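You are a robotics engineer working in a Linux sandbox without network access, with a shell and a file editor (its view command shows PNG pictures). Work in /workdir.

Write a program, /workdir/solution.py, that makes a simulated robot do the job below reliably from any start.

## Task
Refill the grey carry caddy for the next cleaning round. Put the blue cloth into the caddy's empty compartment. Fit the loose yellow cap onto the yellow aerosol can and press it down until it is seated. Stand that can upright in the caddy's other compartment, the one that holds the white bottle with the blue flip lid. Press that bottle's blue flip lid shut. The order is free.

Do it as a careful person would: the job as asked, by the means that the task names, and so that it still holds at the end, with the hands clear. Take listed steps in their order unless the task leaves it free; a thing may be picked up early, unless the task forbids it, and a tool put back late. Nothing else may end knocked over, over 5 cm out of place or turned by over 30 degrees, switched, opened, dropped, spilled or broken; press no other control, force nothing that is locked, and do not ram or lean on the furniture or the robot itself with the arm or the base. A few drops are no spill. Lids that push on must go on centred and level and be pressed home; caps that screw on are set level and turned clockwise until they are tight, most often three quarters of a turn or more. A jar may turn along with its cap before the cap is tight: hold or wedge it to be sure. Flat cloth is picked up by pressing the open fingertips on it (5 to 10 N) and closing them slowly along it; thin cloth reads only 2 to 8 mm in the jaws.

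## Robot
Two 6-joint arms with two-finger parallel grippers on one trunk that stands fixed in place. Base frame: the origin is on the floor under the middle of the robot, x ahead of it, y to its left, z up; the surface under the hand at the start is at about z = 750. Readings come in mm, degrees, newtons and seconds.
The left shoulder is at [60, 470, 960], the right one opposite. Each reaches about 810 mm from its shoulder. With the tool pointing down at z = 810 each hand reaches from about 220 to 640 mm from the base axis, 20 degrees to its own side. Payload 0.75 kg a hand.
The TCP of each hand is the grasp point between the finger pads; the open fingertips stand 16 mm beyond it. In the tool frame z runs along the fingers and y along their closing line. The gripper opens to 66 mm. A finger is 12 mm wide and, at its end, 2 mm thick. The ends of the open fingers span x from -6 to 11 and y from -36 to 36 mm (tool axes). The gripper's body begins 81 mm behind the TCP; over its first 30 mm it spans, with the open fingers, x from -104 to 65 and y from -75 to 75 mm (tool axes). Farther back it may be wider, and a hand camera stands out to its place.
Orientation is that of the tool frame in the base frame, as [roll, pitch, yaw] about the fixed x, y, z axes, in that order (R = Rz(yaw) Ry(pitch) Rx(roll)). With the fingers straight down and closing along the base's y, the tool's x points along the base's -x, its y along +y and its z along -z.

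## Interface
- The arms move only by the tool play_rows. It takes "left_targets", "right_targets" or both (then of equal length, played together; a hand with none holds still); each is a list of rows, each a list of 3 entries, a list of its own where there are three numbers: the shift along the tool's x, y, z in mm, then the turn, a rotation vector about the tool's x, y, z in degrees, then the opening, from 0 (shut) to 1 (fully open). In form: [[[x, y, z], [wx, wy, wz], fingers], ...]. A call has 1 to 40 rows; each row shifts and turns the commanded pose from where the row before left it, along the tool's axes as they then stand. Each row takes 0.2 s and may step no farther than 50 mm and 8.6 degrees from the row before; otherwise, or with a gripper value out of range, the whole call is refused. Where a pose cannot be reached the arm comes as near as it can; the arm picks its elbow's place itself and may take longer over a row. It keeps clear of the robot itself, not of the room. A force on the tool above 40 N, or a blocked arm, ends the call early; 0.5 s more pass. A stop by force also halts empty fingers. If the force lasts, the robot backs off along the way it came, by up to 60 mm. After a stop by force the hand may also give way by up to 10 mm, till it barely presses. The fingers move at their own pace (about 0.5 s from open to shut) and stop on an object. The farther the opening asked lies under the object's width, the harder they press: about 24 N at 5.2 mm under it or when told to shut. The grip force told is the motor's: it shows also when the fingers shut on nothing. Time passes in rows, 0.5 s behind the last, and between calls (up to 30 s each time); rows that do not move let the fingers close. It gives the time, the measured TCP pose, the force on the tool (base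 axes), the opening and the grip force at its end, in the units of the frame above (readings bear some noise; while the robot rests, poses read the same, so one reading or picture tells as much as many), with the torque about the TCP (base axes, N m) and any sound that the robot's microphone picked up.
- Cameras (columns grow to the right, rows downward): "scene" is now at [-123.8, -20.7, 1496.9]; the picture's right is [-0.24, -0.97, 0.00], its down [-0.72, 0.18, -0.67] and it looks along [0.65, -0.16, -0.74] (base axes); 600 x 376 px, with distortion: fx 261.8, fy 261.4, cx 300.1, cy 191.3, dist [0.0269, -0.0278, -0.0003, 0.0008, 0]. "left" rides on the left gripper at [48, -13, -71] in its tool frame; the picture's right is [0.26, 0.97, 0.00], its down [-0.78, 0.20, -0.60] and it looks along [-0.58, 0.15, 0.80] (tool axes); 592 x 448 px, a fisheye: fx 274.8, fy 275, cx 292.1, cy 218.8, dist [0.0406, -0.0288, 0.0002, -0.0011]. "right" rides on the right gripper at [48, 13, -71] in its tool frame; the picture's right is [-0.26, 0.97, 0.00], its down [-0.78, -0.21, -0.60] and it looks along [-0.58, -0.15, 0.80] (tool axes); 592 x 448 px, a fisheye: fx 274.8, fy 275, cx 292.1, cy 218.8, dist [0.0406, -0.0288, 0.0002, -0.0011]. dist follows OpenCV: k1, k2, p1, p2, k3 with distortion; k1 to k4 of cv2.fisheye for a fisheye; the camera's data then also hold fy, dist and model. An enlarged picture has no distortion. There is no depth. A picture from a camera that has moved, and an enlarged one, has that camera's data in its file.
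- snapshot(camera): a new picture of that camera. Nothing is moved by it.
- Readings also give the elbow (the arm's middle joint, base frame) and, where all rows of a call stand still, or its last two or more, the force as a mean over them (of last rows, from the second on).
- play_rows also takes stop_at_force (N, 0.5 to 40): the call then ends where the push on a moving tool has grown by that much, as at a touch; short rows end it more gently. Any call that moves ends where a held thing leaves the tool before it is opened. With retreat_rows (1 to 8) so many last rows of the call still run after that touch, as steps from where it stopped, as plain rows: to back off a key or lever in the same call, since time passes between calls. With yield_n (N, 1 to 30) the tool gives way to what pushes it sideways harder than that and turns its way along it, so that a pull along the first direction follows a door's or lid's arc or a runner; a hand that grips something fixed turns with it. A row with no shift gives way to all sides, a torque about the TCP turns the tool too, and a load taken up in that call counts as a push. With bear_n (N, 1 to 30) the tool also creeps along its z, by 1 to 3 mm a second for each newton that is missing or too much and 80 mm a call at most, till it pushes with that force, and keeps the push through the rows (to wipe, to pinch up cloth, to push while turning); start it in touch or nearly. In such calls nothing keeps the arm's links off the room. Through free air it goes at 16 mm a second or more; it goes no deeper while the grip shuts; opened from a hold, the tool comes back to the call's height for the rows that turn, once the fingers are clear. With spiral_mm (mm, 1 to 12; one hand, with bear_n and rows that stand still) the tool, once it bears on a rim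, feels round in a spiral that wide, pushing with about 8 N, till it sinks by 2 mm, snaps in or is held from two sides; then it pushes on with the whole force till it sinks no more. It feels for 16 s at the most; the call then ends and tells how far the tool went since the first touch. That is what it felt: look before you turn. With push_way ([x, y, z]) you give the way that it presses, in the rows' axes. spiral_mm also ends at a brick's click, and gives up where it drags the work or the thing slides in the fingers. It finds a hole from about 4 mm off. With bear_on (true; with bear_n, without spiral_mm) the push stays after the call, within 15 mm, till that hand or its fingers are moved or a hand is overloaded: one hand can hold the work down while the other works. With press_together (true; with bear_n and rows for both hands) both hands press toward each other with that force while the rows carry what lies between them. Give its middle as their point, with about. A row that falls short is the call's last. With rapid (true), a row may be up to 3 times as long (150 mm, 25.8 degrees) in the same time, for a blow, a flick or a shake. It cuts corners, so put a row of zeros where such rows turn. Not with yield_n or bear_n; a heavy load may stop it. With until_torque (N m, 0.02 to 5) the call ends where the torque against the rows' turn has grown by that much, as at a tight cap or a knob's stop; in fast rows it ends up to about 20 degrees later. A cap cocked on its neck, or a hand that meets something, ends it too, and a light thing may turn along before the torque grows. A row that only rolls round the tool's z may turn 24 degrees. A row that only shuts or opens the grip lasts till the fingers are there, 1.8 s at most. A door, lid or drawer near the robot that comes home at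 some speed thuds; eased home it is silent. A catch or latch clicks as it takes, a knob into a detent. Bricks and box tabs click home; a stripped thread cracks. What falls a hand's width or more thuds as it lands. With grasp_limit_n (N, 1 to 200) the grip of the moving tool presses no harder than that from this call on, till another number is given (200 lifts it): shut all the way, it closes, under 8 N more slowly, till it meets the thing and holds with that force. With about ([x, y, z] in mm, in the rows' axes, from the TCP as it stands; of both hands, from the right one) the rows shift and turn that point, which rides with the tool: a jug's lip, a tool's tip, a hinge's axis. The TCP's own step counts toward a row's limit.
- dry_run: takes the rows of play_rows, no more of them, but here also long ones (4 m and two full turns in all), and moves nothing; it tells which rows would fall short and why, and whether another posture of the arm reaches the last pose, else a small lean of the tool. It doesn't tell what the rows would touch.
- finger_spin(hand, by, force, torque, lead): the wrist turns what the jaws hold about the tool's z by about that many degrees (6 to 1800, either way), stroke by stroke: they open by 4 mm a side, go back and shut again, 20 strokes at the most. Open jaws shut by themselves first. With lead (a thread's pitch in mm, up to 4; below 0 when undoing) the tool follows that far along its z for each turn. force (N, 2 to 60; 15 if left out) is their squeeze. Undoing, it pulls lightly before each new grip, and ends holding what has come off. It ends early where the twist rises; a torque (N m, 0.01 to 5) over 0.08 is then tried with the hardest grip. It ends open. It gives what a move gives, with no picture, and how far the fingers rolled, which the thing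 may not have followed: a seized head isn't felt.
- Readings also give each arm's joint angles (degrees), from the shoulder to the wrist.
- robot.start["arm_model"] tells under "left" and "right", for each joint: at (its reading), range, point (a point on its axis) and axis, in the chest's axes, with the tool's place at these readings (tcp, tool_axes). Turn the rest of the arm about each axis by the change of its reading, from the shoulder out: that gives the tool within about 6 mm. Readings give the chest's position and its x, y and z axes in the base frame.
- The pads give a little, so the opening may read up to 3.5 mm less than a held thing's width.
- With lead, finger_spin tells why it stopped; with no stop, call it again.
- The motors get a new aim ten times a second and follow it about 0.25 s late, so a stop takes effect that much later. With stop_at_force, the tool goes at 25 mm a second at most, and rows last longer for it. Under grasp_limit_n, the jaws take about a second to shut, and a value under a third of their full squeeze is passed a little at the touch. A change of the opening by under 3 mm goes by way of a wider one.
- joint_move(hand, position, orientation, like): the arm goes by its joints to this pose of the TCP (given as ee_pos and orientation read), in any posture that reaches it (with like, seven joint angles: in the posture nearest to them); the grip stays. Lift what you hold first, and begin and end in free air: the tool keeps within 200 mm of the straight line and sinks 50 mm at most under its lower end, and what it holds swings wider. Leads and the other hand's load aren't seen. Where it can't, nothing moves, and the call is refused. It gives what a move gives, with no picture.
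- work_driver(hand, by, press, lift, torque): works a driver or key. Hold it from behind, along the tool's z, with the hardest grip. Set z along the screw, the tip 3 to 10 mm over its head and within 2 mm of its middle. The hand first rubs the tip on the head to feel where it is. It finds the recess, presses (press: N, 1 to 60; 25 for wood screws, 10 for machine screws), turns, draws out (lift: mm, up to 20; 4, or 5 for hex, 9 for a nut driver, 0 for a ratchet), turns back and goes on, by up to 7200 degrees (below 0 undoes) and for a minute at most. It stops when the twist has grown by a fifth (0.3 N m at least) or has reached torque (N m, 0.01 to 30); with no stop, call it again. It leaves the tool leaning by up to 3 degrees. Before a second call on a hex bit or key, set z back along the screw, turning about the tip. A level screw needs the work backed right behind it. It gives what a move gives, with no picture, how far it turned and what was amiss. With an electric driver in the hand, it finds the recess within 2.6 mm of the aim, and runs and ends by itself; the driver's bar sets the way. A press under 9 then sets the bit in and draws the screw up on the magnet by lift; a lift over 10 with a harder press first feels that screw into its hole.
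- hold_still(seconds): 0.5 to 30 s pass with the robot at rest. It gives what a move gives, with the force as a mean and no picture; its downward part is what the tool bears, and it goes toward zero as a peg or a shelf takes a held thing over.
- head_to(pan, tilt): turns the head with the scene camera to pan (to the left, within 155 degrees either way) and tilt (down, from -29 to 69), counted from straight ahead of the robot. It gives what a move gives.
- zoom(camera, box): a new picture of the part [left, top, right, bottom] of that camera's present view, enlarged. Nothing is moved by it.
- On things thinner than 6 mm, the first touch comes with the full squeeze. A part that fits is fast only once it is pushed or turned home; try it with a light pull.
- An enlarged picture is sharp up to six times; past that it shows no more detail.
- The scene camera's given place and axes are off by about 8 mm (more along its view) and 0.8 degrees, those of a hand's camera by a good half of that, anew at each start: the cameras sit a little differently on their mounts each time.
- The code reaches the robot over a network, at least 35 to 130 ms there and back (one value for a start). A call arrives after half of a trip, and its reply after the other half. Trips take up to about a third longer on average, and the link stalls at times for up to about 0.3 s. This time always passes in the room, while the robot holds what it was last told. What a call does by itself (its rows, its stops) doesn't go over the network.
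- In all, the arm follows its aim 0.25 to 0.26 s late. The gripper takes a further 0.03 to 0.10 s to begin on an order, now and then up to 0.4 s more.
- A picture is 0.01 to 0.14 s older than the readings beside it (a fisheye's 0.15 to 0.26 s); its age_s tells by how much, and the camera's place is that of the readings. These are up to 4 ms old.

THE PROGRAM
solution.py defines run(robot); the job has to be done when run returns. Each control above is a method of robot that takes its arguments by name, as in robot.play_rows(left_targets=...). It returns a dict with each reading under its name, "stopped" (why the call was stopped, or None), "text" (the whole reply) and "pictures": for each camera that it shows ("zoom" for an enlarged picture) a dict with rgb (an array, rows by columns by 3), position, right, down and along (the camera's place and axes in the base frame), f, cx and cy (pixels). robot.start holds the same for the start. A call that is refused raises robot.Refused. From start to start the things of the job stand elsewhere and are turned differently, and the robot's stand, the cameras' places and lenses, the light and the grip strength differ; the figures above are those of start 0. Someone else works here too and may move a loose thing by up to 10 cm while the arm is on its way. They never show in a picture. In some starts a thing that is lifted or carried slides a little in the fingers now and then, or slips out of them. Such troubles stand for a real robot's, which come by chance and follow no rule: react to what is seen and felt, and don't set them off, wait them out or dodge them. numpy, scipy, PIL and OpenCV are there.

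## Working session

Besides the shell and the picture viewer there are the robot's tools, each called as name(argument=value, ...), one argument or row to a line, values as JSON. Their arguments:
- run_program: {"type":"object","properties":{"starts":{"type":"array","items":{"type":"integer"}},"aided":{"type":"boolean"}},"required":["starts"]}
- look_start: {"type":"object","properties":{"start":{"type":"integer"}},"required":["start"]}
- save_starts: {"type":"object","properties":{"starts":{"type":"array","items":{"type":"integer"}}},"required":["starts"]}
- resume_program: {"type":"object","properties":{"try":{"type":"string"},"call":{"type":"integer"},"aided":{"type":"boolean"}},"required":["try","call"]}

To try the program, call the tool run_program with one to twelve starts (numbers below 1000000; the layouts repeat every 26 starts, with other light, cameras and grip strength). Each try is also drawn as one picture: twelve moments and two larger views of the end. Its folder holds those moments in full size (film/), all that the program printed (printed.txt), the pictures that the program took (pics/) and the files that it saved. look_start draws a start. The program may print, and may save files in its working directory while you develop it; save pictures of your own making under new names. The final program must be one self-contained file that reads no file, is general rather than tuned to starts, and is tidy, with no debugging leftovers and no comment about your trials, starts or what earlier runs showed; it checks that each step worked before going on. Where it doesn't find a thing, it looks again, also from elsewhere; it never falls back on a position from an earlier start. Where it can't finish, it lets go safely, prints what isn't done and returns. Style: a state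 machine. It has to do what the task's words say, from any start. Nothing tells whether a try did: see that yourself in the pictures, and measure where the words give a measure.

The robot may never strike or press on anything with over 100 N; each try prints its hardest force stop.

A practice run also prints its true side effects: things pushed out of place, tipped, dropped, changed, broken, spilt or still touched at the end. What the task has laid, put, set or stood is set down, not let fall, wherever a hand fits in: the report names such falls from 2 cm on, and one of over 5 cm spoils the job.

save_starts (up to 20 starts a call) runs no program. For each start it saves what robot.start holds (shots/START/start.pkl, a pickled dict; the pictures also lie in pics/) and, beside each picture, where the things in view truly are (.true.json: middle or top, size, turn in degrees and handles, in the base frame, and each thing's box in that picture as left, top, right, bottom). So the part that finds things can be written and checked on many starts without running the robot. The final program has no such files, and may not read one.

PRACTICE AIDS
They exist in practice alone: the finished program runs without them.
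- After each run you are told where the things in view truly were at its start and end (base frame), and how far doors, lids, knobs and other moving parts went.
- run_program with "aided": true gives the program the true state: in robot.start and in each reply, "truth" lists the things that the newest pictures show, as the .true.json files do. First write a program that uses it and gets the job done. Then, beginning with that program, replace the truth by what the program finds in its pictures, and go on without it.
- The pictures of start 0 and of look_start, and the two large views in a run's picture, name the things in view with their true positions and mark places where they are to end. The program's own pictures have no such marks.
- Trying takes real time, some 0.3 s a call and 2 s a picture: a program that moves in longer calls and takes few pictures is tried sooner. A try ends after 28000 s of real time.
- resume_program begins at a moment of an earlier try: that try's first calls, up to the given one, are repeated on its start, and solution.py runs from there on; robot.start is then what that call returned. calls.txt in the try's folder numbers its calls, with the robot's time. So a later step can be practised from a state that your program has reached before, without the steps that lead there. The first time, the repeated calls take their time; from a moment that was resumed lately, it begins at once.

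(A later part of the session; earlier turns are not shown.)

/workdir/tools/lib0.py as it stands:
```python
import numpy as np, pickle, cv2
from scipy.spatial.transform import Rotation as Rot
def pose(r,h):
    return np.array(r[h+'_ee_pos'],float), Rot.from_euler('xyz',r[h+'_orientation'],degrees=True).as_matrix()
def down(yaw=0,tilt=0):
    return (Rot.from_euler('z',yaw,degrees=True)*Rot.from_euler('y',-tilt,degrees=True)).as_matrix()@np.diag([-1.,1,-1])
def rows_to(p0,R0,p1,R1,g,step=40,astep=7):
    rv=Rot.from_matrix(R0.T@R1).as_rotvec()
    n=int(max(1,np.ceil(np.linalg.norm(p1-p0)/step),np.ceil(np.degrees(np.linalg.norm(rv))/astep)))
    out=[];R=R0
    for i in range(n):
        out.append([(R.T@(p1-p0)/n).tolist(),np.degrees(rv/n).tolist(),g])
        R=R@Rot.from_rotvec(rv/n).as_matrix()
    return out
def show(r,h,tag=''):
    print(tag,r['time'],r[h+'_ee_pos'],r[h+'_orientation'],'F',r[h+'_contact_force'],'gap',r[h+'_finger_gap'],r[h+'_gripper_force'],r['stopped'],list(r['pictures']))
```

run_program(
  starts=[0],
  aided=true,
)

```text
start 0: the program ran to its end; ended at 19 s after 28 calls; force stops 0; side effects: none; picture: runs/003_start0/film.png
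truly, at the start (base frame, mm): cleaning cloth middle [320.0, -452.0, 753.0], its own corners [[183.0, -332.0, 753.0], [200.0, -588.0, 753.0], [457.0, -572.0, 754.0], [440.0, -315.0, 755.0]], 100% lying open; caddy top [332.0, -90.0, 755.0], turned -90.0 degrees; furniture polish can middle [360.0, 166.0, 847.0], turned 116.0 degrees; cream cleaner flip lid middle [482.0, -201.0, 977.0], turned to 120.0 degrees (shut 0.0, open 150.0); cream cleaner middle [449.0, -201.0, 857.0], turned -90.0 degrees; carry caddy middle [390.0, -90.0, 856.0], turned -90.0 degrees; lid middle [370.0, 270.0, 776.0], turned -90.0 degrees
truly, at the end (base frame, mm): cleaning cloth middle [320.0, -452.0, 753.0], its own corners [[183.0, -332.0, 753.0], [200.0, -588.0, 753.0], [457.0, -572.0, 754.0], [440.0, -315.0, 755.0]], 100% lying open; caddy top [332.0, -90.0, 755.0], turned -90.0 degrees; furniture polish can middle [360.0, 166.0, 847.0], turned 116.0 degrees; cream cleaner flip lid middle [482.0, -201.0, 977.0], turned to 120.0 degrees (shut 0.0, open 150.0); lid middle [370.0, 270.0, 776.0], turned -90.0 degrees; spare bin bag middle [509.0, 125.0, 758.0]; cream cleaner middle [449.0, -201.0, 857.0], turned -90.0 degrees; carry caddy middle [390.0, -90.0, 856.0], turned -90.0 degrees; grey bin middle [680.0, 420.0, 891.0], turned -90.0 degrees; mug middle [670.0, 190.0, 797.0], turned 110.0 degrees; paper cup middle [570.0, -30.0, 806.0], turned -90.0 degrees; empty can middle [660.0, 60.0, 807.0], turned -90.0 degrees
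truly, parts that move: cream cleaner flip lid turns from 0 (shut) to 150 (open) degrees: 120 at the start, 120 to 120 on the way, 120 at the end
] F [-9.6, 8.0, -3.7] gap 66.0 0.1 None []
still 5.9 [329.3, 253.5, 999.9] [179.5, -0.4, 150.3] F [-8.6, 7.8, -2.3] gap 66.0 0.1 None []
1mm 6.6 [329.4, 253.4, 1000.0] [179.5, -0.4, 150.3] F [-7.7, 7.3, -1.9] gap 66.0 0.1 None []
1mm 7.4 [330.5, 252.8, 1000.0] [179.6, -0.1, 150.3] F [-3.9, 3.4, 2.0] gap 66.0 0.1 None []
1mm 8.1 [330.9, 252.4, 999.9] [179.6, 0.1, 150.3] F [-3.3, 2.2, 3.5] gap 66.0 0.1 None []
1mm 8.9 [331.4, 251.6, 999.6] [179.6, 0.3, 150.3] F [0.9, -0.8, 4.7] gap 66.0 0.0 None []
2mm y 9.6 [331.8, 252.1, 999.4] [179.6, 0.3, 150.1] F [1.1, -1.7, 6.6] gap 66.0 0.0 None []
2mm y 10.4 [332.6, 253.3, 999.3] [179.6, 0.3, 150.2] F [1.1, -1.7, 6.2] gap 66.0 0.1 None []
2mm y 11.1 [333.6, 254.7, 998.8] [179.6, 0.2, 150.2] F [0.9, -1.7, 6.0] gap 66.0 0.1 None []
2mm y 11.8 [334.5, 256.0, 998.6] [179.6, 0.2, 150.2] F [0.6, -3.0, 4.5] gap 66.0 0.1 None []
2mm y 12.6 [335.8, 258.0, 998.5] [179.6, 0.2, 150.1] F [3.1, -3.3, 6.7] gap 66.0 0.0 None []
2mm y 13.3 [336.0, 259.3, 998.0] [179.6, 0.1, 150.1] F [3.5, -3.8, 6.8] gap 66.0 0.0 None []
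-2mm y 14.1 [335.9, 259.4, 997.8] [179.6, 0.0, 150.1] F [1.9, -0.3, 3.7] gap 66.0 0.1 None []
-2mm y 14.8 [335.3, 258.4, 997.6] [179.6, 0.0, 150.0] F [0.4, 0.4, 3.5] gap 66.0 0.1 None []
-2mm y 15.6 [333.8, 256.6, 997.5] [179.6, 0.0, 150.0] F [-0.7, 1.9, 3.3] gap 66.0 0.1 None []
-2mm y 16.3 [332.9, 255.2, 997.1] [179.6, 0.0, 150.0] F [-0.8, 1.7, 2.8] gap 66.0 0.1 None []
-2mm y 17.1 [331.4, 252.7, 997.2] [179.6, 0.1, 150.0] F [-1.1, 1.4, 4.3] gap 66.0 0.0 None []
-2mm y 17.8 [331.0, 252.2, 997.1] [179.6, 0.1, 150.0] F [-4.5, 4.5, 0.4] gap 66.0 0.0 None []
left hand would fall short: row 1 (row 1: the arm is stretched; short by 188.0 mm and 0.0 degrees; no clear posture reaches the last pose from here)
time: 19.3
left_ee_pos: [330.6, 252.0, 997.1]
left_orientation: [179.6, 0.1, 150.0]
left_contact_force: [-3.9, 4.3, -0.2]
left_moment: [0.01, 0.03, -0.03]
left_finger_gap: 66.0
left_gripper_force: 0.0
left_joint angles: [39.1, -0.9, 0.0, 103.3, -0.4, 77.7, 9.1]
left_elbow: [102.1, 436.0, 1261.1]
right_ee_pos: [277.9, -219.5, 1146.5]
right_orientation: [-179.5, -0.4, -179.9]
right_contact_force: [-1.3, 0.1, -1.7]
right_moment: [0.05, -0.02, -0.01]
right_finger_gap: 66.0
right_gripper_force: 0.0
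right_joint angles: [49.0, -2.6, 0.0, 76.4, 0.0, 106.8, 48.8]
right_elbow: [89.7, -434.9, 1262.0]
chest position: [-0.0, -0.1, 960.0]
chest axes: [[1.0, 0.0, 0.0], [0.0, 1.0, 0.0], [0.0, 0.0, 1.0]]
head pan, tilt: [19.9, 35.0] []
```

```bash
cd /workdir/runs/003_start0; ls . pics film; head -c 3500 printed.txt; cat calls.txt | head -8
```

```text
.:
calls.txt
film
film.png
pics
printed.txt
solution.py

film:
00_0s.png
01_0s.png
02_6s.png
03_6s.png
04_11s.png
05_11s.png
06_16s.png
07_16s.png
08_19s.png
09_19s.png
10_19s.png
11_19s.png

pics:
000_left.json
000_left.png
000_right.json
000_right.png
000_scene.json
000_scene.png
001_zoom.json
001_zoom.png
002_zoom.json
002_zoom.png
003_zoom.json
003_zoom.png
028_left.json
028_left.png
031_scene.json
031_scene.png
['Refused', 'start']
4.44 times; it has an f, cx and cy of its own
{'position': array([-123.8,  -20.7, 1496.9]), 'right': array([-0.2407, -0.9706,  0.    ]), 'down': array([-0.7224,  0.1792, -0.6679]), 'along': array([ 0.6482, -0.1608, -0.7443]), 'f': 1161.8, 'cx': 786.4, 'cy': 5.7, 'age_s': 0.072, 'rgb': (377, 600, 3)}
dict_keys(['stopped', 'text', '4.44 times; it has an f, cx and cy of its own', 'truth', 'pictures'])
still 1.1 [300.2, 470.1, 1158.2] [-179.9, -0.4, 179.9] F [-1.2, -2.0, -1.4] gap 66.0 0.1 None []
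time: 1.1
left_ee_pos: [300.2, 470.1, 1158.2]
left_orientation: [-179.9, -0.4, 179.9]
left_contact_force: [-1.2, -2.0, -1.4]
left_mean force: [-1.03, -1.17, -1.99]
left_moment: [0.06, -0.24, 0.07]
left_finger_gap: 66.0
left_gripper_force: 0.1
left_joint angles: [-0.1, -19.3, 0.0, 90.8, 0.1, 108.9, -0.3]
left_elbow: [16.8, 470.0, 1263.2]
right_ee_pos: [278.1, -219.6, 1146.9]
right_orientation: [-179.5, -0.4, -179.9]
right_contact_force: [3.0, 3.4, 5.0]
right_mean force: [3.26, 3.14, 4.92]
right_moment: [-0.23, 0.18, 0.02]
right_finger_gap: 66.0
right_gripper_force: 0.0
right_joint angles: [49.0, -2.5, 0.0, 76.2, 0.0, 107.0, 48.8]
right_elbow: [89.7, -434.9, 1262.0]
left joints allow a turn about the tool's z of: [170.0, -170.0]
chest position: [-0.0, -0.1, 960.0]
chest axes: [[1.0, 0.0, 0.0], [0.0, 1.0, 0.0], [0.0, 0.0, 1.0]]
head pan, tilt: [-13.9, 48.1]
a 3.1 [329.0, 255.2, 1000.4] [179.5, -0.5, 150.5] F [-10.9, 9.1, -3.5] gap 66.0 0.0 None []
still 4.0 [329.0, 253.9, 999.6] [179.5, -0.5, 150.3] F [-10.3, 8.6, -2.8] gap 66.0 0.1 None []
still 5.0 [329.1, 253.7, 999.7] [179.5, -0.5, 150.3] F [-9.6, 8.0, -3.7] gap 66.0 0.1 None []
still 5.9 [329.3, 253.5, 999.9] [179.5, -0.4, 150.3] F [-8.6, 7.8, -2.3] gap 66.0 0.1 None []
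1mm 6.6 [329.4, 253.4, 1000.0] [179.5, -0.4, 150.3] F [-7.7, 7.3, -1.9] gap 66.0 0.1 None []
1mm 7.4 [330.5, 252.8, 1000.0] [179.6, -0.1, 150.3] F [-3.9, 3.4, 2.0] gap 66.0 0.1 None []
1mm 8.1 [330.9, 252.4, 999.9] [179.6, 0.1, 150.3] F [-3.3, 2.2, 3.5] gap 66.0 0.1 None []
1mm 8.9 [331.4, 251.6, 999.6] [179.6, 0.3, 150.3] F [0.9, -0.8, 4.7] gap 66.0 0.0 None []
2mm y 9.6 [331.8, 252.1, 999.4] [179.6, 0.3, 150.1] F [1.1, -1.7, 6.6] gap 66.0 0.0 None []
2mm y 10.4 [332.6, 253.3, 999.3] [179.6, 0.3, 150.2] F [1.1, -1.7, 6.2] gap 66.0 0.1 None []
2mm y 11.1 [333.6, 254.7, 998.8] [179.6, 0.2, 150.2] F [0.9, -1.7, 6.0] gap 66.0 0.1 None []
2mm y 11.8 [334.5, 256.0, 998.6] [179.6, 0.2, 150.2] F [0.6, -3.0, 4.5] gap 66.0 0.1 None []
2mm y 12.6 [335.8, 258.0, 998.5] [179.6, 0.2, 150.1] F [3.1, -3.3, 6.7] gap 66.0 0.0 None []
2mm y 13.3 [336.0, 259.3, 998.0] [179.6, 0.1, 150.1] F [3.5, -3.8, 6.8] gap 66.0 0.0 None []
-2mm y 14.1 [335.9, 259.4, 997.8] [179.6, 0.0, 150.1] F [1.9, -0.3, 3.7] gap 66.0 0.1 None []
-2mm y 14.8 [335.3, 258.4, 997.6] [179.6, 0.0, 150.0] F [0.4, 0.4, 3.5] gap 66.0 0.1 None []
-2mm y 15.6 [333.8, 256.6, 997.5] [179.6, 0.0, 150.0] F [-0.7, 1.9, 3.3] gap 66.0 0.1 None []
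-2mm y 16.3 [332.9, 255.2, 997.1] [179.6, 0.0, 150.0] F [-0.8, 1.7, 2.8] gap 66.0 0.1 None []
-2mm y 17.1 [331.4, 252.7, 997.2] [179.6, 0.1, 150.0] F [-1.1, 1.4, 4.3] gap 66.0 0.0 None []
-2mm y 17.8 [331.0, 252.2, 997.1] [179.6, 0.1, 150.0] F [-4.5, 4.5, 0.4] gap 66.0 0.0 None []
left hand would fall short: row 1 (row 1: the arm is stretched; short by 188.0 mm and 0.0 degrees; no clear posture reaches the last pose from here)
time: 19.3
left_ee_pos: [330.6, 252.0, 997.1]
left_orientation: [179.6, 0.1, 150.0]
left_contact_force: 1 0.1 s zoom
2 0.1 s zoom
3 0.2 s zoom
4 1.1 s play_rows
5 3.1 s play_rows
6 4.0 s play_rows
7 5.0 s play_rows
8 5.9 s play_rows
```

```bash
cd /workdir; cat > tools/mont.py <<'E'
import sys
from PIL import Image, ImageDraw
import os
def mont(files,out,cols=3,w=600,labels=None):
    ims=[Image.open(f).convert('RGB') if isinstance(f,str) else Image.fromarray(f) for f in files]
    ims=[i.resize((w,int(i.height*w/i.width))) if i.width!=w else i for i in ims]
    rows=[ims[i:i+cols] for i in range(0,len(ims),cols)]
    H=sum(max(i.height for i in r) for r in rows)
    W=Image.new('RGB',(w*min(cols,len(ims)),H)); y=0;k=0
    d=ImageDraw.Draw(W)
    for r in rows:
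        for j,i in enumerate(r):
            W.paste(i,(j*w,y))
            t=labels[k] if labels else (os.path.basename(files[k]) if isinstance(files[k],str) else str(k))
            d.text((j*w+3,y+3),str(t),fill=(255,0,255));k+=1
        y+=max(i.height for i in r)
    W.save(out)
if __name__=='__main__':
    mont(sys.argv[4:],sys.argv[1],int(sys.argv[2]),int(sys.argv[3]))
E
python3 tools/mont.py view/a.png 3 600 runs/003_start0/pics/0{01,02,03,28,31}*.png runs/003_start0/pics/000_right.png
```

```text
(no output)
```

View /workdir/view/a.png

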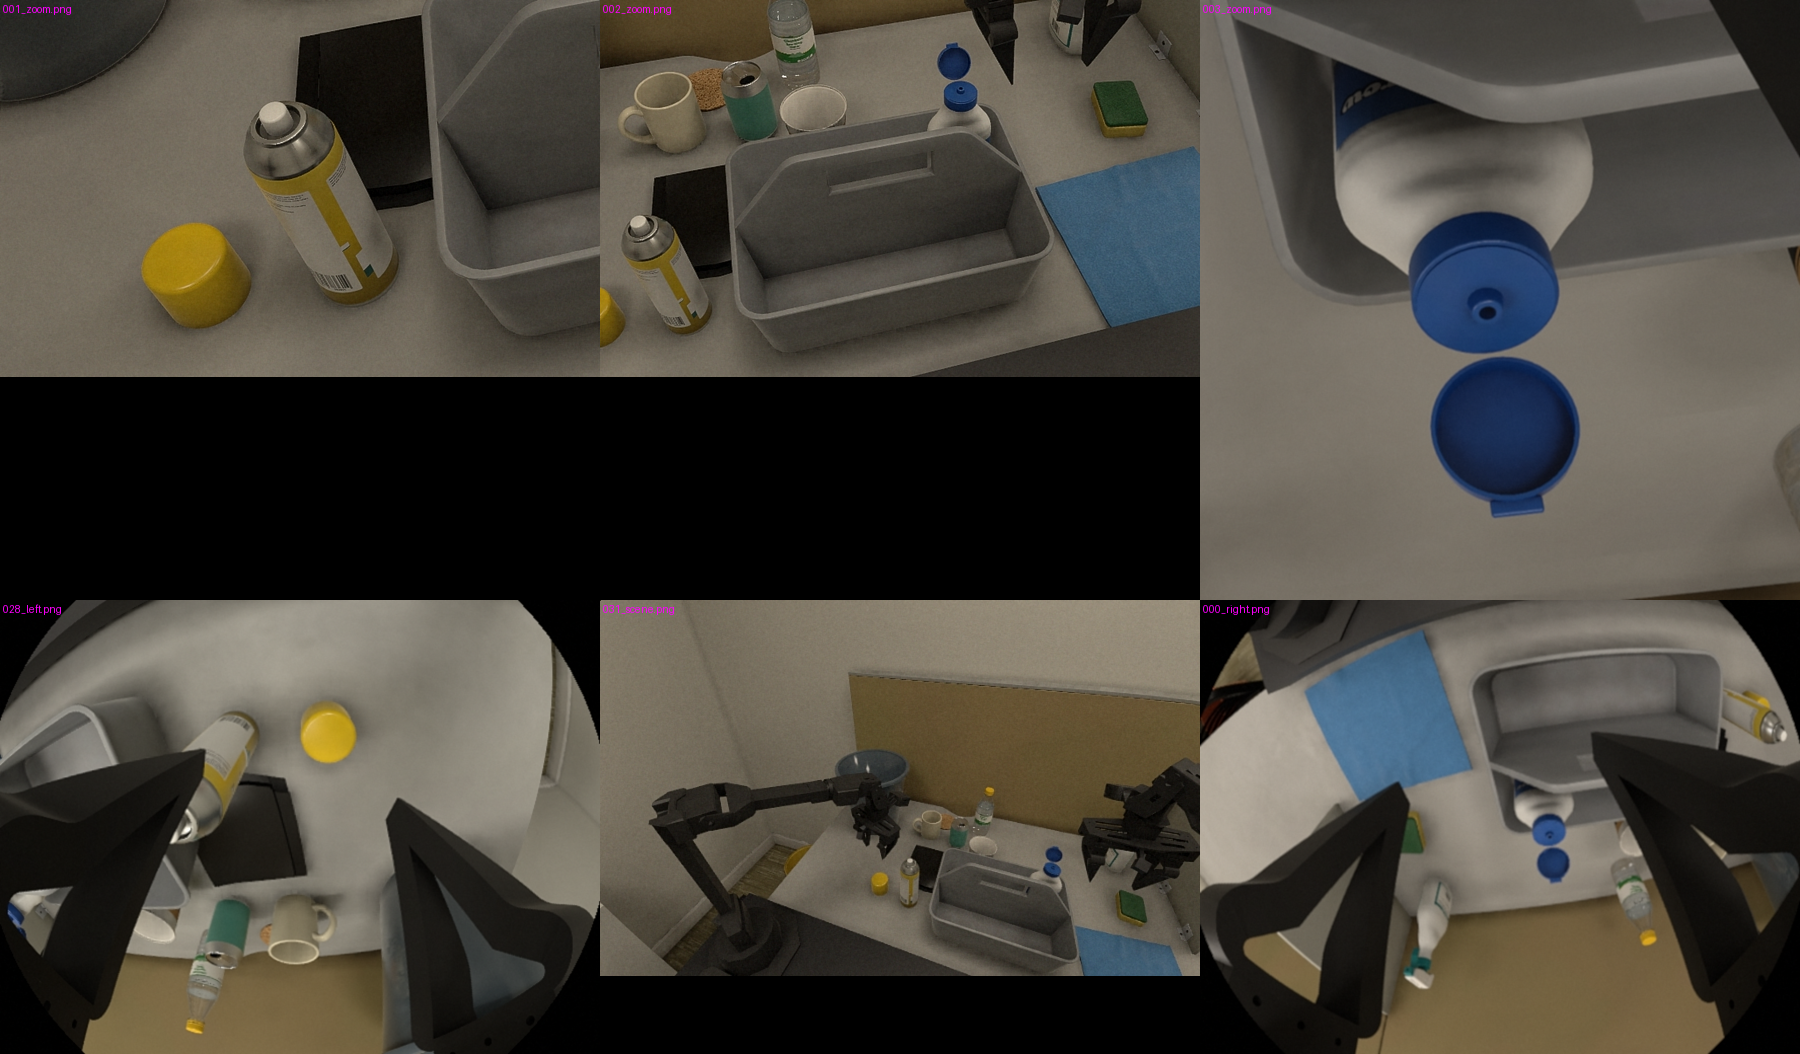

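```bash
cd /workdir; cat runs/003_start0/pics/003_zoom.json; echo; cat > tools/truecam.py <<'E'
import json,pickle,numpy as np
from scipy.spatial.transform import Rotation as Rot
from scipy.optimize import least_squares
def axes(c):
    M=np.array([c['right'],c['down'],c['along']],float).T
    u,s,v=np.linalg.svd(M); return u@v
def proj(c,Pc):
    x,y,z=Pc.T; m=c.get('model')
    if m=='fisheye':
        r=np.hypot(x,y); t=np.arctan2(r,z); k=c['dist']
        td=t*(1+k[0]*t**2+k[1]*t**4+k[2]*t**6+k[3]*t**8); a,b=td*x/r,td*y/r
    else:
        a,b=x/z,y/z
        if m=='radial':
            k1,k2,p1,p2,k3=c['dist']; r2=a*a+b*b; d=1+k1*r2+k2*r2**2+k3*r2**3
            a,b=a*d+2*p1*a*b+p2*(r2+2*a*a),b*d+p1*(r2+2*b*b)+2*p2*a*b
    return np.c_[c['f']*a+c['cx'],c.get('fy',c['f'])*b+c['cy']]
def corners(t):
    s=np.array(t['size'])/2
    P=np.array([[i,j,k] for i in(-1,1) for j in(-1,1) for k in(-1,1)])*s
    return Rot.from_euler('z',t['yaw'],degrees=True).apply(P)+t['centre']
if __name__=='__main__':
  for cam in ['scene','right','left']:
    c=json.load(open(f'shots/0/pics/000_{cam}.json'))
    for t in json.load(open(f'shots/0/pics/000_{cam}.true.json'))['things']:
        if 'box' in t and ('size' in t or 'corners' in t):
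            P=corners(t) if 'size' in t else np.array(t['corners'])
            uv=proj(c,(P-c['position'])@axes(c))
            print(cam,t['name'],t['box'],np.r_[uv.min(0),uv.max(0)].round(1))
E
python3 tools/truecam.py
```

```text
{"position": [231.0, -207.1, 1217.9], "right": [0.255, 0.9669, -0.0092], "down": [0.7802, -0.2001, 0.5927], "along": [0.5712, -0.1583, -0.8054], "f": 1172.1, "cx": 53.3, "cy": 242.9, "age_s": 0.225}
scene cleaning cloth [337, 186, 439, 256] [340.8 185.6 445.9 263. ]
scene furniture polish can [177, 212, 213, 260] [172.8 199.6 219.4 260. ]
scene cream cleaner [296, 161, 320, 194] [297.8 156.  327.1 211.9]
scene carry caddy [218, 169, 345, 266] [213.9 144.9 357.1 271.6]
scene lid [154, 240, 179, 264] [155.6 234.4 182.9 262.9]
right cleaning cloth [90, 26, 272, 202] [ 99.8  38.1 267.1 207.1]
right furniture polish can [507, 83, 581, 150] [483.8  69.4 580.9 147.6]
right cream cleaner [310, 175, 369, 243] [303.8 145.4 377.4 251.2]
right carry caddy [262, 14, 537, 233] [236.6  37.7 549.7 279.7]
right lid [532, 86, 562, 107] [523.9  78.8 557.1 112.8]
left furniture polish can [56, 55, 153, 119] [ 36.8  58.8 141.  133.1]
left cream cleaner [-12, 83, 34, 132] [-46.9 104.1  22.6 161.6]
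left carry caddy [-19, -29, 139, 181] [-49.1  27.   97.4 203.2]
left lid [155, 72, 201, 113] [144.8  71.8 189.5 113.7]
```

```bash
cd /workdir; cat >> tools/lib0.py <<'E'
def cam_axes(c):
    M=np.array([c['right'],c['down'],c['along']],float).T
    u,s,v=np.linalg.svd(M); return u@v
def proj(c,Pc):
    x,y,z=np.atleast_2d(Pc).T; m=c.get('model')
    if m=='fisheye':
        r=np.hypot(x,y)+1e-9; t=np.arctan2(r,z); k=c['dist']
        td=t*(1+k[0]*t**2+k[1]*t**4+k[2]*t**6+k[3]*t**8); a,b=td*x/r,td*y/r
    else:
        a,b=x/z,y/z
        if m=='radial':
            k1,k2,p1,p2,k3=c['dist']; r2=a*a+b*b; d=1+k1*r2+k2*r2**2+k3*r2**3
            a,b=a*d+2*p1*a*b+p2*(r2+2*a*a),b*d+p1*(r2+2*b*b)+2*p2*a*b
    return np.c_[c['f']*a+c['cx'],c.get('fy',c['f'])*b+c['cy']]
class Rig:
    def __init__(s,robot):
        s.robot=robot; s.r=robot.start; s.cmd={h:pose(s.r,h) for h in('left','right')}; s.g={'left':1,'right':1}; s.log=[]
    def go(s,h,p,R=None,g=None,step=40,**kw):
        p=np.array(p,float); R=s.cmd[h][1] if R is None else R
        if g is not None: s.g[h]=g
        rows=rows_to(*s.cmd[h],p,R,s.g[h],step)
        for i in range(0,len(rows),40):
            s.r=s.robot.play_rows(**{h+'_targets':rows[i:i+40]},**kw)
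        s.cmd[h]=(p,R); show(s.r,h,'go %s'%p.round(1))
        return s.r
    def wait(s,t=0.5):
        s.r=s.robot.hold_still(seconds=t)
    def snap(s,cam,tag=''):
        a=s.robot.snapshot(camera=cam); c=a['pictures'][cam]
        s.log.append(dict(tag=tag,cam=cam,pic=c,r={k:v for k,v in s.r.items() if k not in('pictures','text')},truth=a.get('truth'))); return c
    def zoom(s,cam,box,tag=''):
        a=s.robot.zoom(camera=cam,box=[int(round(b)) for b in box]); c=a['pictures']['zoom']
        s.log.append(dict(tag=tag,cam=cam,box=box,pic=c,r={k:v for k,v in s.r.items() if k not in('pictures','text')},truth=a.get('truth'))); return c
    def zoom_at(s,cam,c,P,w,tag=''):
        u,v=proj(c,(np.array(P)-c['position'])@cam_axes(c))[0]
        H,W=c['rgb'].shape[:2]; h=w*H/W
        u=np.clip(u,w/2,W-w/2); v=np.clip(v,h/2,H-h/2)
        return s.zoom(cam,[u-w/2,v-h/2,u+w/2,v+h/2],tag)
    def save(s):
        pickle.dump(s.log,open('log.pkl','wb'))
E
cat tools/lib0.py > solution.py; cat >> solution.py <<'E'
def run(robot):
    g=Rig(robot)
    robot.head_to(pan=15,tilt=35)
    P=np.array([350,200,1080.])
    for yaw in (0,-90,-135):
        g.go('left',P,down(yaw)); g.wait()
        c=g.snap('scene'); g.zoom_at('scene',c,P+[0,0,80],200,'hand')
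    g.go('left',P,down(-45,45)); g.wait()
    c=g.snap('scene'); g.zoom_at('scene',c,P+[-40,40,50],200,'hand')
    g.go('left',P,down(-90,0)); 
    g.go('right',[330,-120,1100],down(90,45)); g.wait()
    c=g.snap('right'); g.zoom_at('right',c,P+[0,0,80],300,'hand')
    g.go('left',P,down(0,0)); g.wait()
    c=g.snap('right'); g.zoom_at('right',c,P+[0,0,80],300,'hand')
    g.go('left',P,g=0); g.wait()
    c=g.snap('right'); g.zoom_at('right',c,P+[0,0,80],300,'hand')
    g.snap('left')
    g.save()
E
```

```text
(no output)
```

run_program(
  starts=[0],
  aided=true,
)

```text
start 0: the program ran to its end; ended at 31 s after 31 calls; force stops 0; side effects: none; picture: runs/004_start0/film.png
truly, at the start (base frame, mm): cleaning cloth middle [320.0, -452.0, 753.0], its own corners [[183.0, -332.0, 753.0], [200.0, -588.0, 753.0], [457.0, -572.0, 754.0], [440.0, -315.0, 755.0]], 100% lying open; caddy top [332.0, -90.0, 755.0], turned -90.0 degrees; furniture polish can middle [360.0, 166.0, 847.0], turned 116.0 degrees; cream cleaner flip lid middle [482.0, -201.0, 977.0], turned to 120.0 degrees (shut 0.0, open 150.0); cream cleaner middle [449.0, -201.0, 857.0], turned -90.0 degrees; carry caddy middle [390.0, -90.0, 856.0], turned -90.0 degrees; lid middle [370.0, 270.0, 776.0], turned -90.0 degrees
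truly, at the end (base frame, mm): cleaning cloth middle [320.0, -452.0, 753.0], its own corners [[183.0, -332.0, 753.0], [200.0, -588.0, 753.0], [457.0, -572.0, 754.0], [440.0, -315.0, 755.0]], 100% lying open; caddy top [332.0, -90.0, 755.0], turned -90.0 degrees; furniture polish can middle [360.0, 166.0, 847.0], turned 116.0 degrees; caddy top [449.0, -90.0, 755.0], turned -90.0 degrees; cream cleaner flip lid middle [482.0, -201.0, 977.0], turned to 120.0 degrees (shut 0.0, open 150.0); cream cleaner middle [449.0, -201.0, 857.0], turned -90.0 degrees; carry caddy middle [390.0, -90.0, 856.0], turned -90.0 degrees; lid middle [370.0, 270.0, 776.0], turned -90.0 degrees; spare bin bag middle [509.0, 125.0, 758.0]; paper cup middle [570.0, -30.0, 806.0], turned -90.0 degrees; mug middle [670.0, 190.0, 797.0], turned 110.0 degrees; empty can middle [660.0, 60.0, 807.0], turned -90.0 degrees; grey bin middle [680.0, 420.0, 891.0], turned -90.0 degrees
truly, parts that move: cream cleaner flip lid turns from 0 (shut) to 150 (open) degrees: 120 at the start, 120 to 120 on the way, 120 at the end
go [ 350.  200. 1080.] 3.5 [346.9, 204.6, 1077.2] [179.3, -0.2, -180.0] F [-11.4, 11.8, -8.9] gap 66.0 0.1 None []
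go [ 350.  200. 1080.] 8.0 [348.7, 201.2, 1078.6] [179.9, -0.8, 90.3] F [-8.0, 8.5, -4.9] gap 66.0 0.1 None []
go [ 350.  200. 1080.] 11.1 [348.7, 200.4, 1079.1] [-179.6, -0.4, 45.3] F [-3.9, 2.4, -0.3] gap 66.0 0.0 None []
go [ 350.  200. 1080.] 15.8 [352.7, 198.2, 1072.7] [179.5, 43.6, 134.5] F [11.2, -9.0, 5.1] gap 66.0 0.1 None []
go [ 350.  200. 1080.] 19.3 [348.1, 202.1, 1078.5] [179.8, -0.2, 90.4] F [-11.3, 11.3, -10.9] gap 66.0 0.0 None []
go [ 330. -120. 1100.] 22.8 [327.9, -121.5, 1103.1] [-179.4, 44.9, -89.8] F [-4.8, -2.9, 1.2] gap 66.0 0.0 None []
go [ 350.  200. 1080.] 27.1 [349.3, 201.4, 1079.2] [179.3, 0.3, 179.7] F [-5.4, 5.5, -2.6] gap 66.0 0.1 None []
go [ 350.  200. 1080.] 29.4 [348.9, 201.2, 1079.0] [179.3, 0.1, 179.7] F [-6.2, 6.1, -2.4] gap 0.0 17.9 None []
```

```bash
cd /workdir; ls runs/004_start0 runs/004_start0/pics | tr '\n' ' '; python3 tools/mont.py view/a.png 3 600 runs/004_start0/pics/*zoom.png $(ls runs/004_start0/pics/*left.png | tail -1) $(ls runs/004_start0/pics/*right.png | tail -1)
```

```text
runs/004_start0: calls.txt film film.png log.pkl pics printed.txt solution.py  runs/004_start0/pics: 000_left.json 000_left.png 000_right.json 000_right.png 000_scene.json 000_scene.png 004_scene.json 004_scene.png 005_zoom.json 005_zoom.png 008_scene.json 008_scene.png 009_zoom.json 009_zoom.png 012_scene.json 012_scene.png 013_zoom.json 013_zoom.png 016_scene.json 016_scene.png 017_zoom.json 017_zoom.png 022_right.json 022_right.png 023_zoom.json 023_zoom.png 027_right.json 027_right.png 028_zoom.json 028_zoom.png 031_right.json 031_right.png 032_zoom.json 032_zoom.png 033_left.json 033_left.png 
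```

View /workdir/view/a.png

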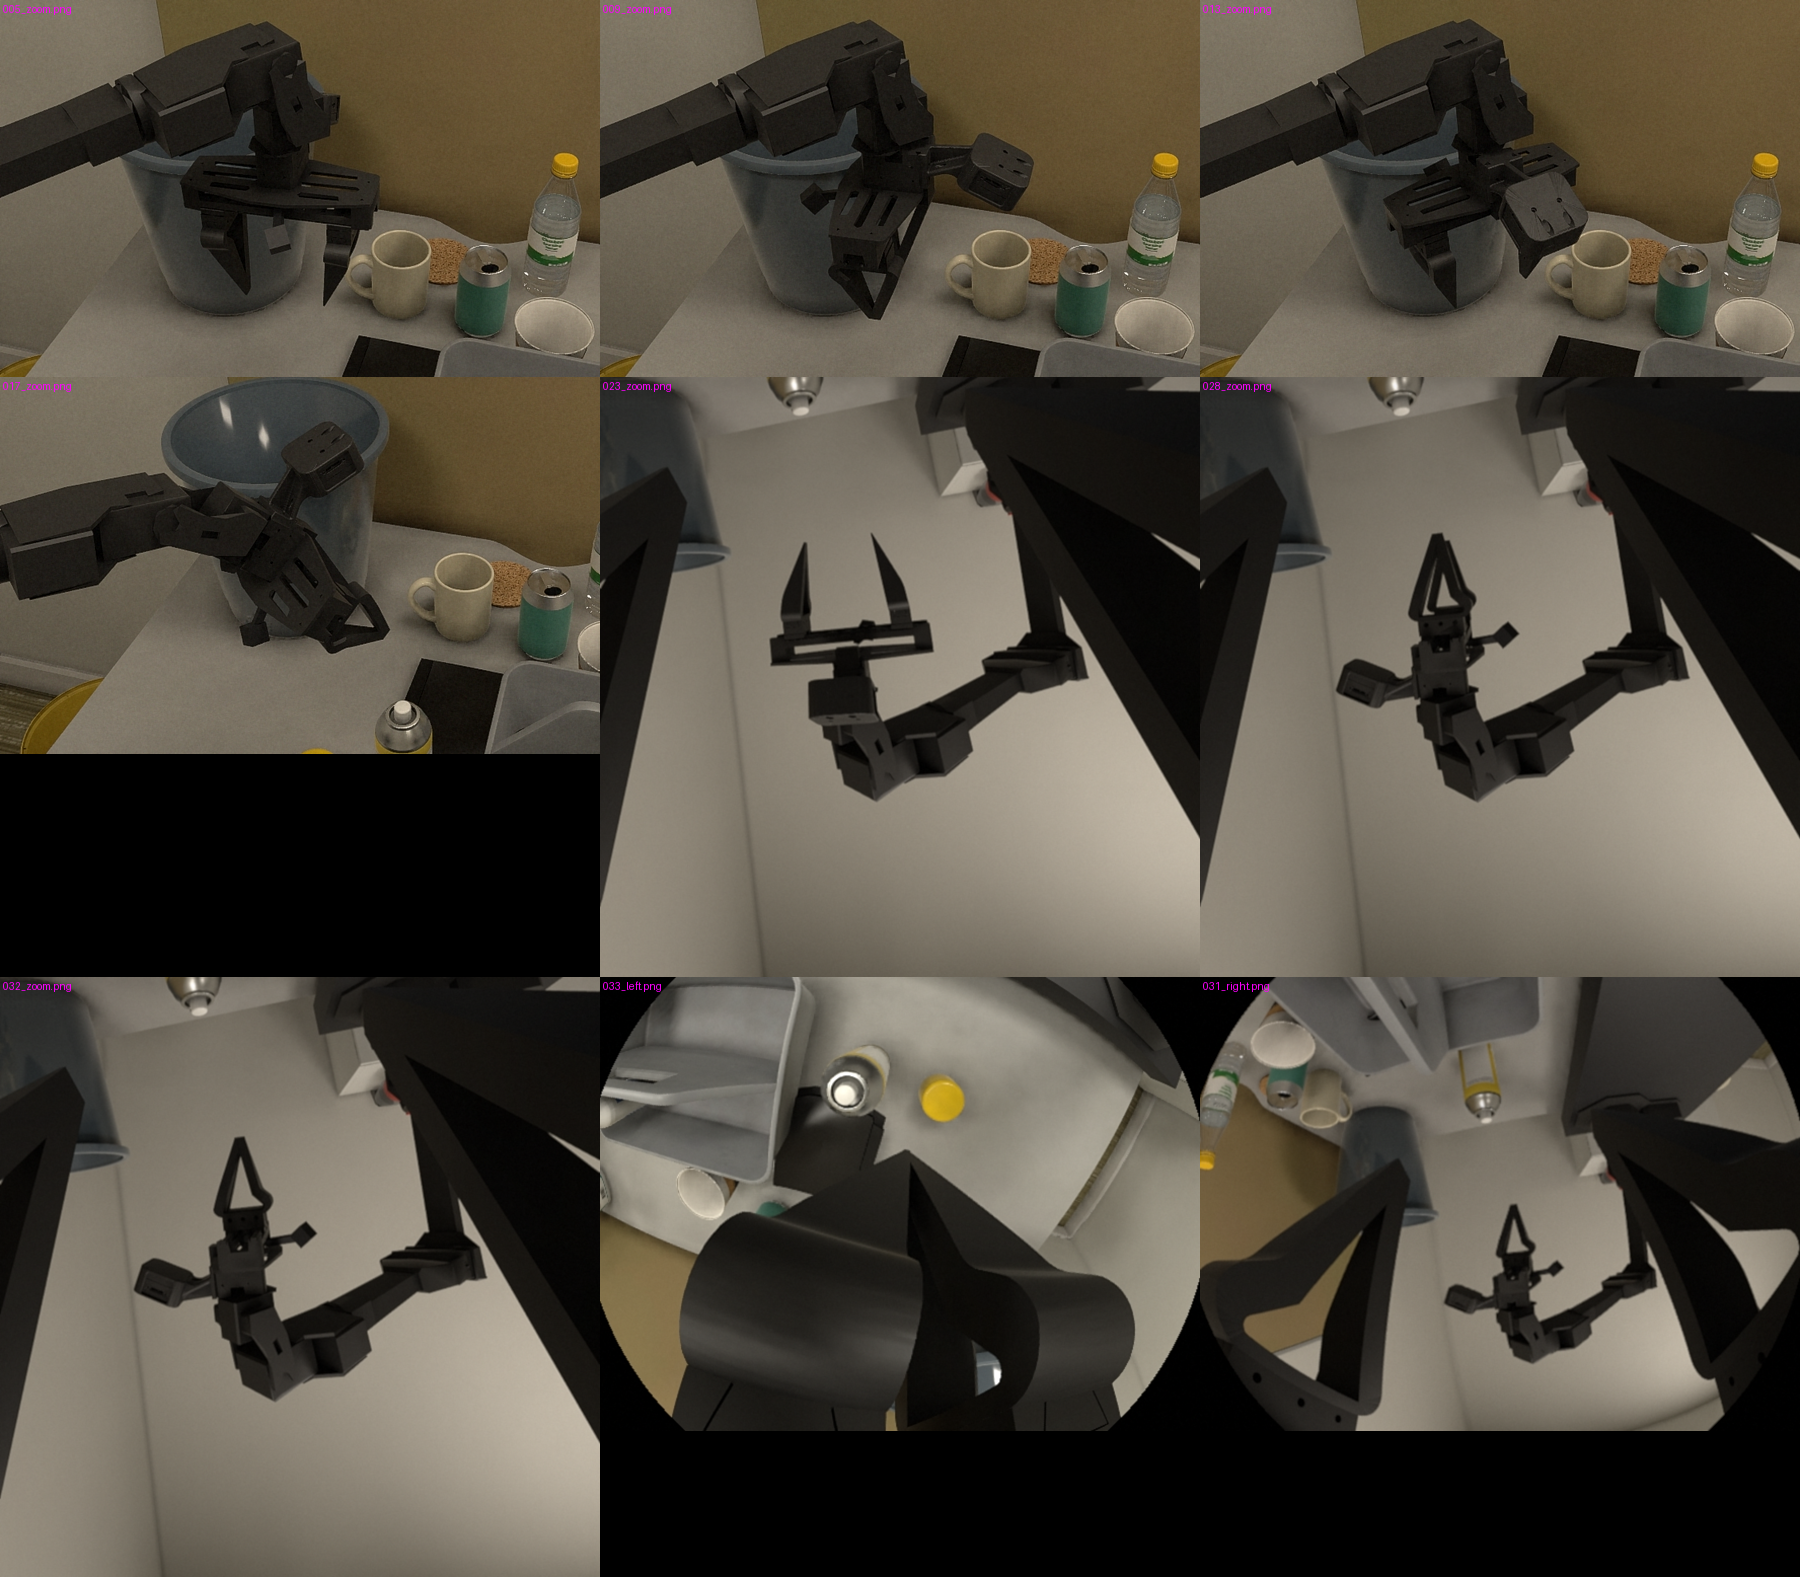

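```bash
cd /workdir; cat tools/lib0.py > solution.py; cat >> solution.py <<'E'
def run(robot):
    g=Rig(robot)
    T={t['name']:t for t in robot.start['truth']} if isinstance(robot.start['truth'],list) else {t['name']:t for t in robot.start['truth']['things']}
    can=np.array(T['furniture polish can']['centre']); cap=np.array(T['lid']['centre']); cad=np.array(T['carry caddy']['centre']); piv=np.array(T['cream cleaner flip lid']['pivot'])
    def u(a): return np.array([np.cos(np.radians(a)),np.sin(np.radians(a)),0])
    g.go('right',[250,-500,1150],down(0))
    robot.head_to(pan=0,tilt=52); g.wait()
    c=g.snap('scene','all'); g.zoom_at('scene',c,can,100,'can'); g.zoom_at('scene',c,cap,100,'cap'); g.zoom_at('scene',c,cad,160,'caddy'); g.zoom_at('scene',c,piv,100,'flip')
    g.go('left',[330,420,950],down(0)); g.wait()
    for o in (1,0.5,0.15):
        g.go('left',[330,420,950],g=o); g.wait()
        c=g.snap('left','fing'); g.zoom('left',[160,90,440,270],'fing')
    g.go('left',[330,420,950],g=1); g.wait()
    g.zoom('left',[150,110,260,210],'tipL'); g.zoom('left',[340,160,450,260],'tipR')
    az=-33
    for tilt,back,up in ((45,60,90),(45,40,40),(30,30,50)):
        g.go('left',cap-u(az)*back+[0,0,up],down(az,tilt)); g.wait()
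        c=g.snap('left','cap'); g.zoom_at('left',c,cap,260,'cap'); g.zoom_at('left',c,can,330,'can')
    g.go('left',cap-u(az)*30+[0,0,230],down(az,30))
    az=-45
    top=can+[0,0,98]
    for tilt,back,up in ((70,90,0),(45,50,30),(45,0,50),(30,0,50),(0,0,60)):
        g.go('left',top-u(az)*back+[0,0,up],down(az,tilt)); g.wait()
        c=g.snap('left','can'); g.zoom_at('left',c,top-[0,0,50],280,'can')
    for tilt,P in ((45,[440,40,1050]),(30,[380,0,1100])):
        g.go('left',P,down(az,tilt)); g.wait()
        c=g.snap('left','caddy')
    g.go('left',[300,400,1100],down(0))
    for yaw,tilt,P in ((0,0,[320,-452,1000]),(0,0,[340,-200,1100]),(0,20,[340,-90,1100]),(90,30,[390,-300,1100]),(0,25,piv+[-30,0,80]),(40,25,piv+[0,0,70]),(90,60,piv+[-20,-90,30])):
        g.go('right',P,down(yaw,tilt)); g.wait()
        c=g.snap('right','caddy'); g.zoom_at('right',c,piv,240,'flip')
    g.save()
E
```

```text
(no output)
```

run_program(
  starts=[0],
  aided=true,
)

```text
start 0: the program ran to its end; ended at 69 s after 97 calls; force stops 0; side effects: none; picture: runs/005_start0/film.png
truly, at the start (base frame, mm): cleaning cloth middle [320.0, -452.0, 753.0], its own corners [[183.0, -332.0, 753.0], [200.0, -588.0, 753.0], [457.0, -572.0, 754.0], [440.0, -315.0, 755.0]], 100% lying open; caddy top [332.0, -90.0, 755.0], turned -90.0 degrees; furniture polish can middle [360.0, 166.0, 847.0], turned 116.0 degrees; cream cleaner flip lid middle [482.0, -201.0, 977.0], turned to 120.0 degrees (shut 0.0, open 150.0); cream cleaner middle [449.0, -201.0, 857.0], turned -90.0 degrees; carry caddy middle [390.0, -90.0, 856.0], turned -90.0 degrees; lid middle [370.0, 270.0, 776.0], turned -90.0 degrees
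truly, at the end (base frame, mm): cleaning cloth middle [320.0, -452.0, 753.0], its own corners [[183.0, -332.0, 753.0], [200.0, -588.0, 753.0], [457.0, -572.0, 754.0], [440.0, -315.0, 755.0]], 100% lying open; caddy top [332.0, -90.0, 755.0], turned -90.0 degrees; furniture polish can middle [360.0, 166.0, 847.0], turned 116.0 degrees; cream cleaner flip lid middle [482.0, -201.0, 977.0], turned to 120.0 degrees (shut 0.0, open 150.0); cream cleaner middle [449.0, -201.0, 857.0], turned -90.0 degrees; carry caddy middle [390.0, -90.0, 856.0], turned -90.0 degrees; sponge middle [550.0, -490.0, 766.0]; spray bottle trigger middle [713.0, -490.0, 975.0], turned to -0.0 degrees (shut 0.0, open 20.0); lid middle [370.0, 270.0, 776.0], turned -90.0 degrees; paper cup middle [570.0, -30.0, 806.0], turned -90.0 degrees; spray bottle middle [750.0, -490.0, 885.0], turned 0.0 degrees; lid middle [760.0, -20.0, 960.0], turned -90.0 degrees; water bottle middle [760.0, -20.0, 856.0], turned -90.0 degrees
truly, parts that move: cream cleaner flip lid turns from 0 (shut) to 150 (open) degrees: 120 at the start, 120 to 120 on the way, 120 at the end; spray bottle trigger turns from 0 (shut) to 20 (open) degrees: -0 at the start, -0 to -0 on the way, -0 at the end
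gap 66.0 0.2 None []
go [330. 420. 950.] 10.3 [332.4, 420.3, 953.2] [-179.9, 0.4, 179.9] F [-1.7, 0.2, 5.0] gap 33.0 0.1 None []
go [330. 420. 950.] 12.6 [332.5, 420.3, 952.8] [-179.9, 0.4, 179.9] F [1.4, -0.5, 5.3] gap 9.9 0.1 None []
go [330. 420. 950.] 14.9 [332.9, 420.2, 952.2] [-179.9, 0.5, 179.9] F [1.7, 0.3, 5.0] gap 66.0 0.0 None []
go [319.7 302.7 866. ] 18.2 [325.0, 304.8, 870.4] [179.4, 45.3, 147.0] F [2.3, -1.8, 8.7] gap 66.0 0.1 None []
go [336.5 291.8 816. ] 20.4 [336.4, 296.1, 818.4] [179.7, 44.6, 147.0] F [-7.9, 6.6, 8.9] gap 66.0 0.0 None []
go [344.8 286.3 826. ] 22.8 [341.6, 292.1, 816.5] [179.6, 28.7, 146.9] F [-1.2, 2.8, -11.8] gap 66.0 0.1 None []
go [ 344.8  286.3 1006. ] 25.5 [342.2, 287.9, 993.3] [179.5, 28.6, 146.5] F [1.2, -0.1, -9.9] gap 66.0 0.0 None []
go [296.4 229.6 945. ] 27.4 [299.0, 230.7, 949.4] [177.9, 70.3, 133.5] F [1.3, -1.0, 9.5] gap 66.0 0.0 None []
go [324.6 201.4 975. ] 29.7 [313.2, 215.4, 952.8] [178.7, 52.4, 133.6] F [-1.4, -2.3, -11.3] gap 66.0 0.0 None []
go [360. 166. 995.] 31.7 [319.0, 209.2, 963.6] [179.4, 53.6, 134.2] F [-6.6, 5.5, -5.5] gap 66.0 0.1 None []
go [360. 166. 995.] 34.2 [318.4, 209.4, 967.0] [179.6, 39.1, 134.8] F [-8.9, 8.1, -4.5] gap 66.0 0.1 None []
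go [ 360.  166. 1005.] 36.9 [317.5, 209.3, 977.1] [179.7, 9.1, 134.6] F [-9.4, 11.0, -4.9] gap 66.0 0.1 None []
go [ 440.   40. 1050.] 40.0 [391.6, 90.6, 1043.6] [179.2, 53.2, 134.6] F [-7.1, 10.6, -1.7] gap 66.0 0.1 None []
go [ 380.    0. 1100.] 42.4 [327.5, 55.8, 1091.1] [179.0, 39.0, 134.3] F [-6.4, 15.1, -9.0] gap 66.0 0.0 None []
go [ 300.  400. 1100.] 46.2 [254.7, 449.8, 1039.9] [-173.8, 6.6, 179.8] F [11.0, -1.2, 5.3] gap 66.0 0.1 None []
go [ 320. -452. 1000.] 47.8 [319.7, -452.5, 1004.8] [179.2, 0.8, 179.9] F [2.7, -0.7, 7.0] gap 66.0 0.0 None []
go [ 340. -200. 1100.] 50.8 [338.2, -205.6, 1099.8] [179.8, 0.1, 179.9] F [-10.9, -11.1, -10.0] gap 66.0 0.0 None []
go [ 340.  -90. 1100.] 53.1 [336.2, -95.4, 1099.4] [-179.8, 19.4, 180.0] F [-9.8, -16.7, -9.7] gap 66.0 0.1 None []
go [ 390. -300. 1100.] 57.4 [387.9, -300.9, 1099.9] [179.9, 29.9, -90.5] F [-13.1, -2.9, -10.0] gap 66.0 0.0 None []
go [ 439. -201. 1041.] 61.7 [437.8, -203.2, 1041.7] [179.9, 24.8, -179.7] F [-11.5, -11.5, -7.3] gap 66.0 0.0 None []
go [ 469. -201. 1031.] 64.6 [465.2, -202.5, 1030.8] [-179.9, 24.7, -140.0] F [-13.7, -8.5, -5.9] gap 66.0 0.0 None []
go [ 449. -291.  991.] 68.1 [446.8, -290.1, 991.2] [179.5, 60.0, -90.7] F [-15.3, -0.2, -0.7] gap 66.0 0.1 None []
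```

```bash
cd /workdir; python3 - <<'E'
import pickle,sys
sys.path.insert(0,'tools')
from mont import mont
L=pickle.load(open('runs/005_start0/log.pkl','rb'))
for i,l in enumerate(L):
    h=l['cam'] if l['cam']!='scene' else 'left'
    if 'box' not in l: print(i,l['tag'],l['cam'],l['r'][h+'_joint angles'],l['r'][h+'_ee_pos'])
idx=[1,2,3,4,11,12]
mont([L[i]['pic']['rgb'] for i in idx],'view/a.png',3,600,idx)
idx=[13,14,15,16,17,18,19,20,22,23,24,25]
mont([L[i]['pic']['rgb'] for i in idx],'view/b.png',4,450,idx)
E
```

```text
0 all scene [-0.2, -19.3, 0.0, 90.8, 0.1, 108.9, -0.3] [300.1, 470.2, 1158.2]
5 fing left [10.3, -11.8, 0.0, 123.7, 0.1, 67.5, 10.1] [332.7, 420.1, 954.1]
7 fing left [10.3, -11.6, 0.0, 123.8, 0.1, 67.5, 10.1] [332.3, 420.3, 953.0]
9 fing left [10.3, -11.6, 0.0, 123.8, 0.1, 67.4, 10.1] [332.5, 420.3, 952.5]
13 cap left [31.9, -8.7, 0.0, 157.2, -1.4, -13.9, 0.4] [324.7, 304.0, 869.6]
16 cap left [32.0, 8.5, 0.0, 155.4, -0.8, -28.5, -0.1] [336.8, 295.7, 817.8]
19 cap left [32.3, 5.7, 0.0, 144.5, -4.6, 1.3, 3.8] [342.0, 291.9, 816.9]
22 can left [46.1, -14.3, 0.0, 160.7, 2.3, -36.8, -2.1] [297.9, 229.8, 948.8]
24 can left [45.4, -17.2, 0.0, 146.3, 17.3, -1.5, -17.8] [313.4, 215.0, 953.5]
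26 can left [45.4, -17.2, 0.0, 144.4, 18.9, -0.8, -19.1] [319.2, 208.9, 964.0]
28 can left [45.6, -15.4, 0.0, 133.8, -1.6, 22.7, 1.7] [318.3, 208.9, 967.3]
30 can left [45.5, -2.0, 0.0, 108.9, -0.4, 64.3, 0.2] [317.7, 209.1, 977.3]
32 caddy left [50.9, 0.3, 0.0, 108.5, -16.4, 18.6, 18.6] [392.1, 89.2, 1044.6]
33 caddy left [61.6, 2.5, 0.0, 89.3, -13.9, 51.6, 21.3] [326.8, 55.0, 1092.0]
34 caddy right [3.5, -18.0, 0.0, 119.7, 0.8, 77.5, 3.4] [319.8, -451.5, 1003.3]
36 caddy right [43.6, 5.6, 0.0, 75.2, 0.1, 99.0, 43.6] [338.9, -204.0, 1101.1]
38 caddy right [60.9, 15.1, 0.0, 64.7, -17.2, 90.5, 59.3] [336.6, -93.9, 1099.6]
40 caddy right [11.9, -4.5, 0.0, 92.7, 29.3, 85.7, -78.4] [388.4, -301.2, 1100.2]
42 caddy right [42.3, 7.6, 0.0, 87.5, -18.0, 66.9, 46.7] [438.4, -203.2, 1042.0]
44 caddy right [32.0, 8.9, 0.0, 87.8, 3.9, 58.9, -9.3] [465.9, -202.4, 1031.0]
46 caddy right [0.9, 13.1, 0.0, 106.4, 63.8, 75.1, -115.4] [446.9, -290.3, 991.6]
```

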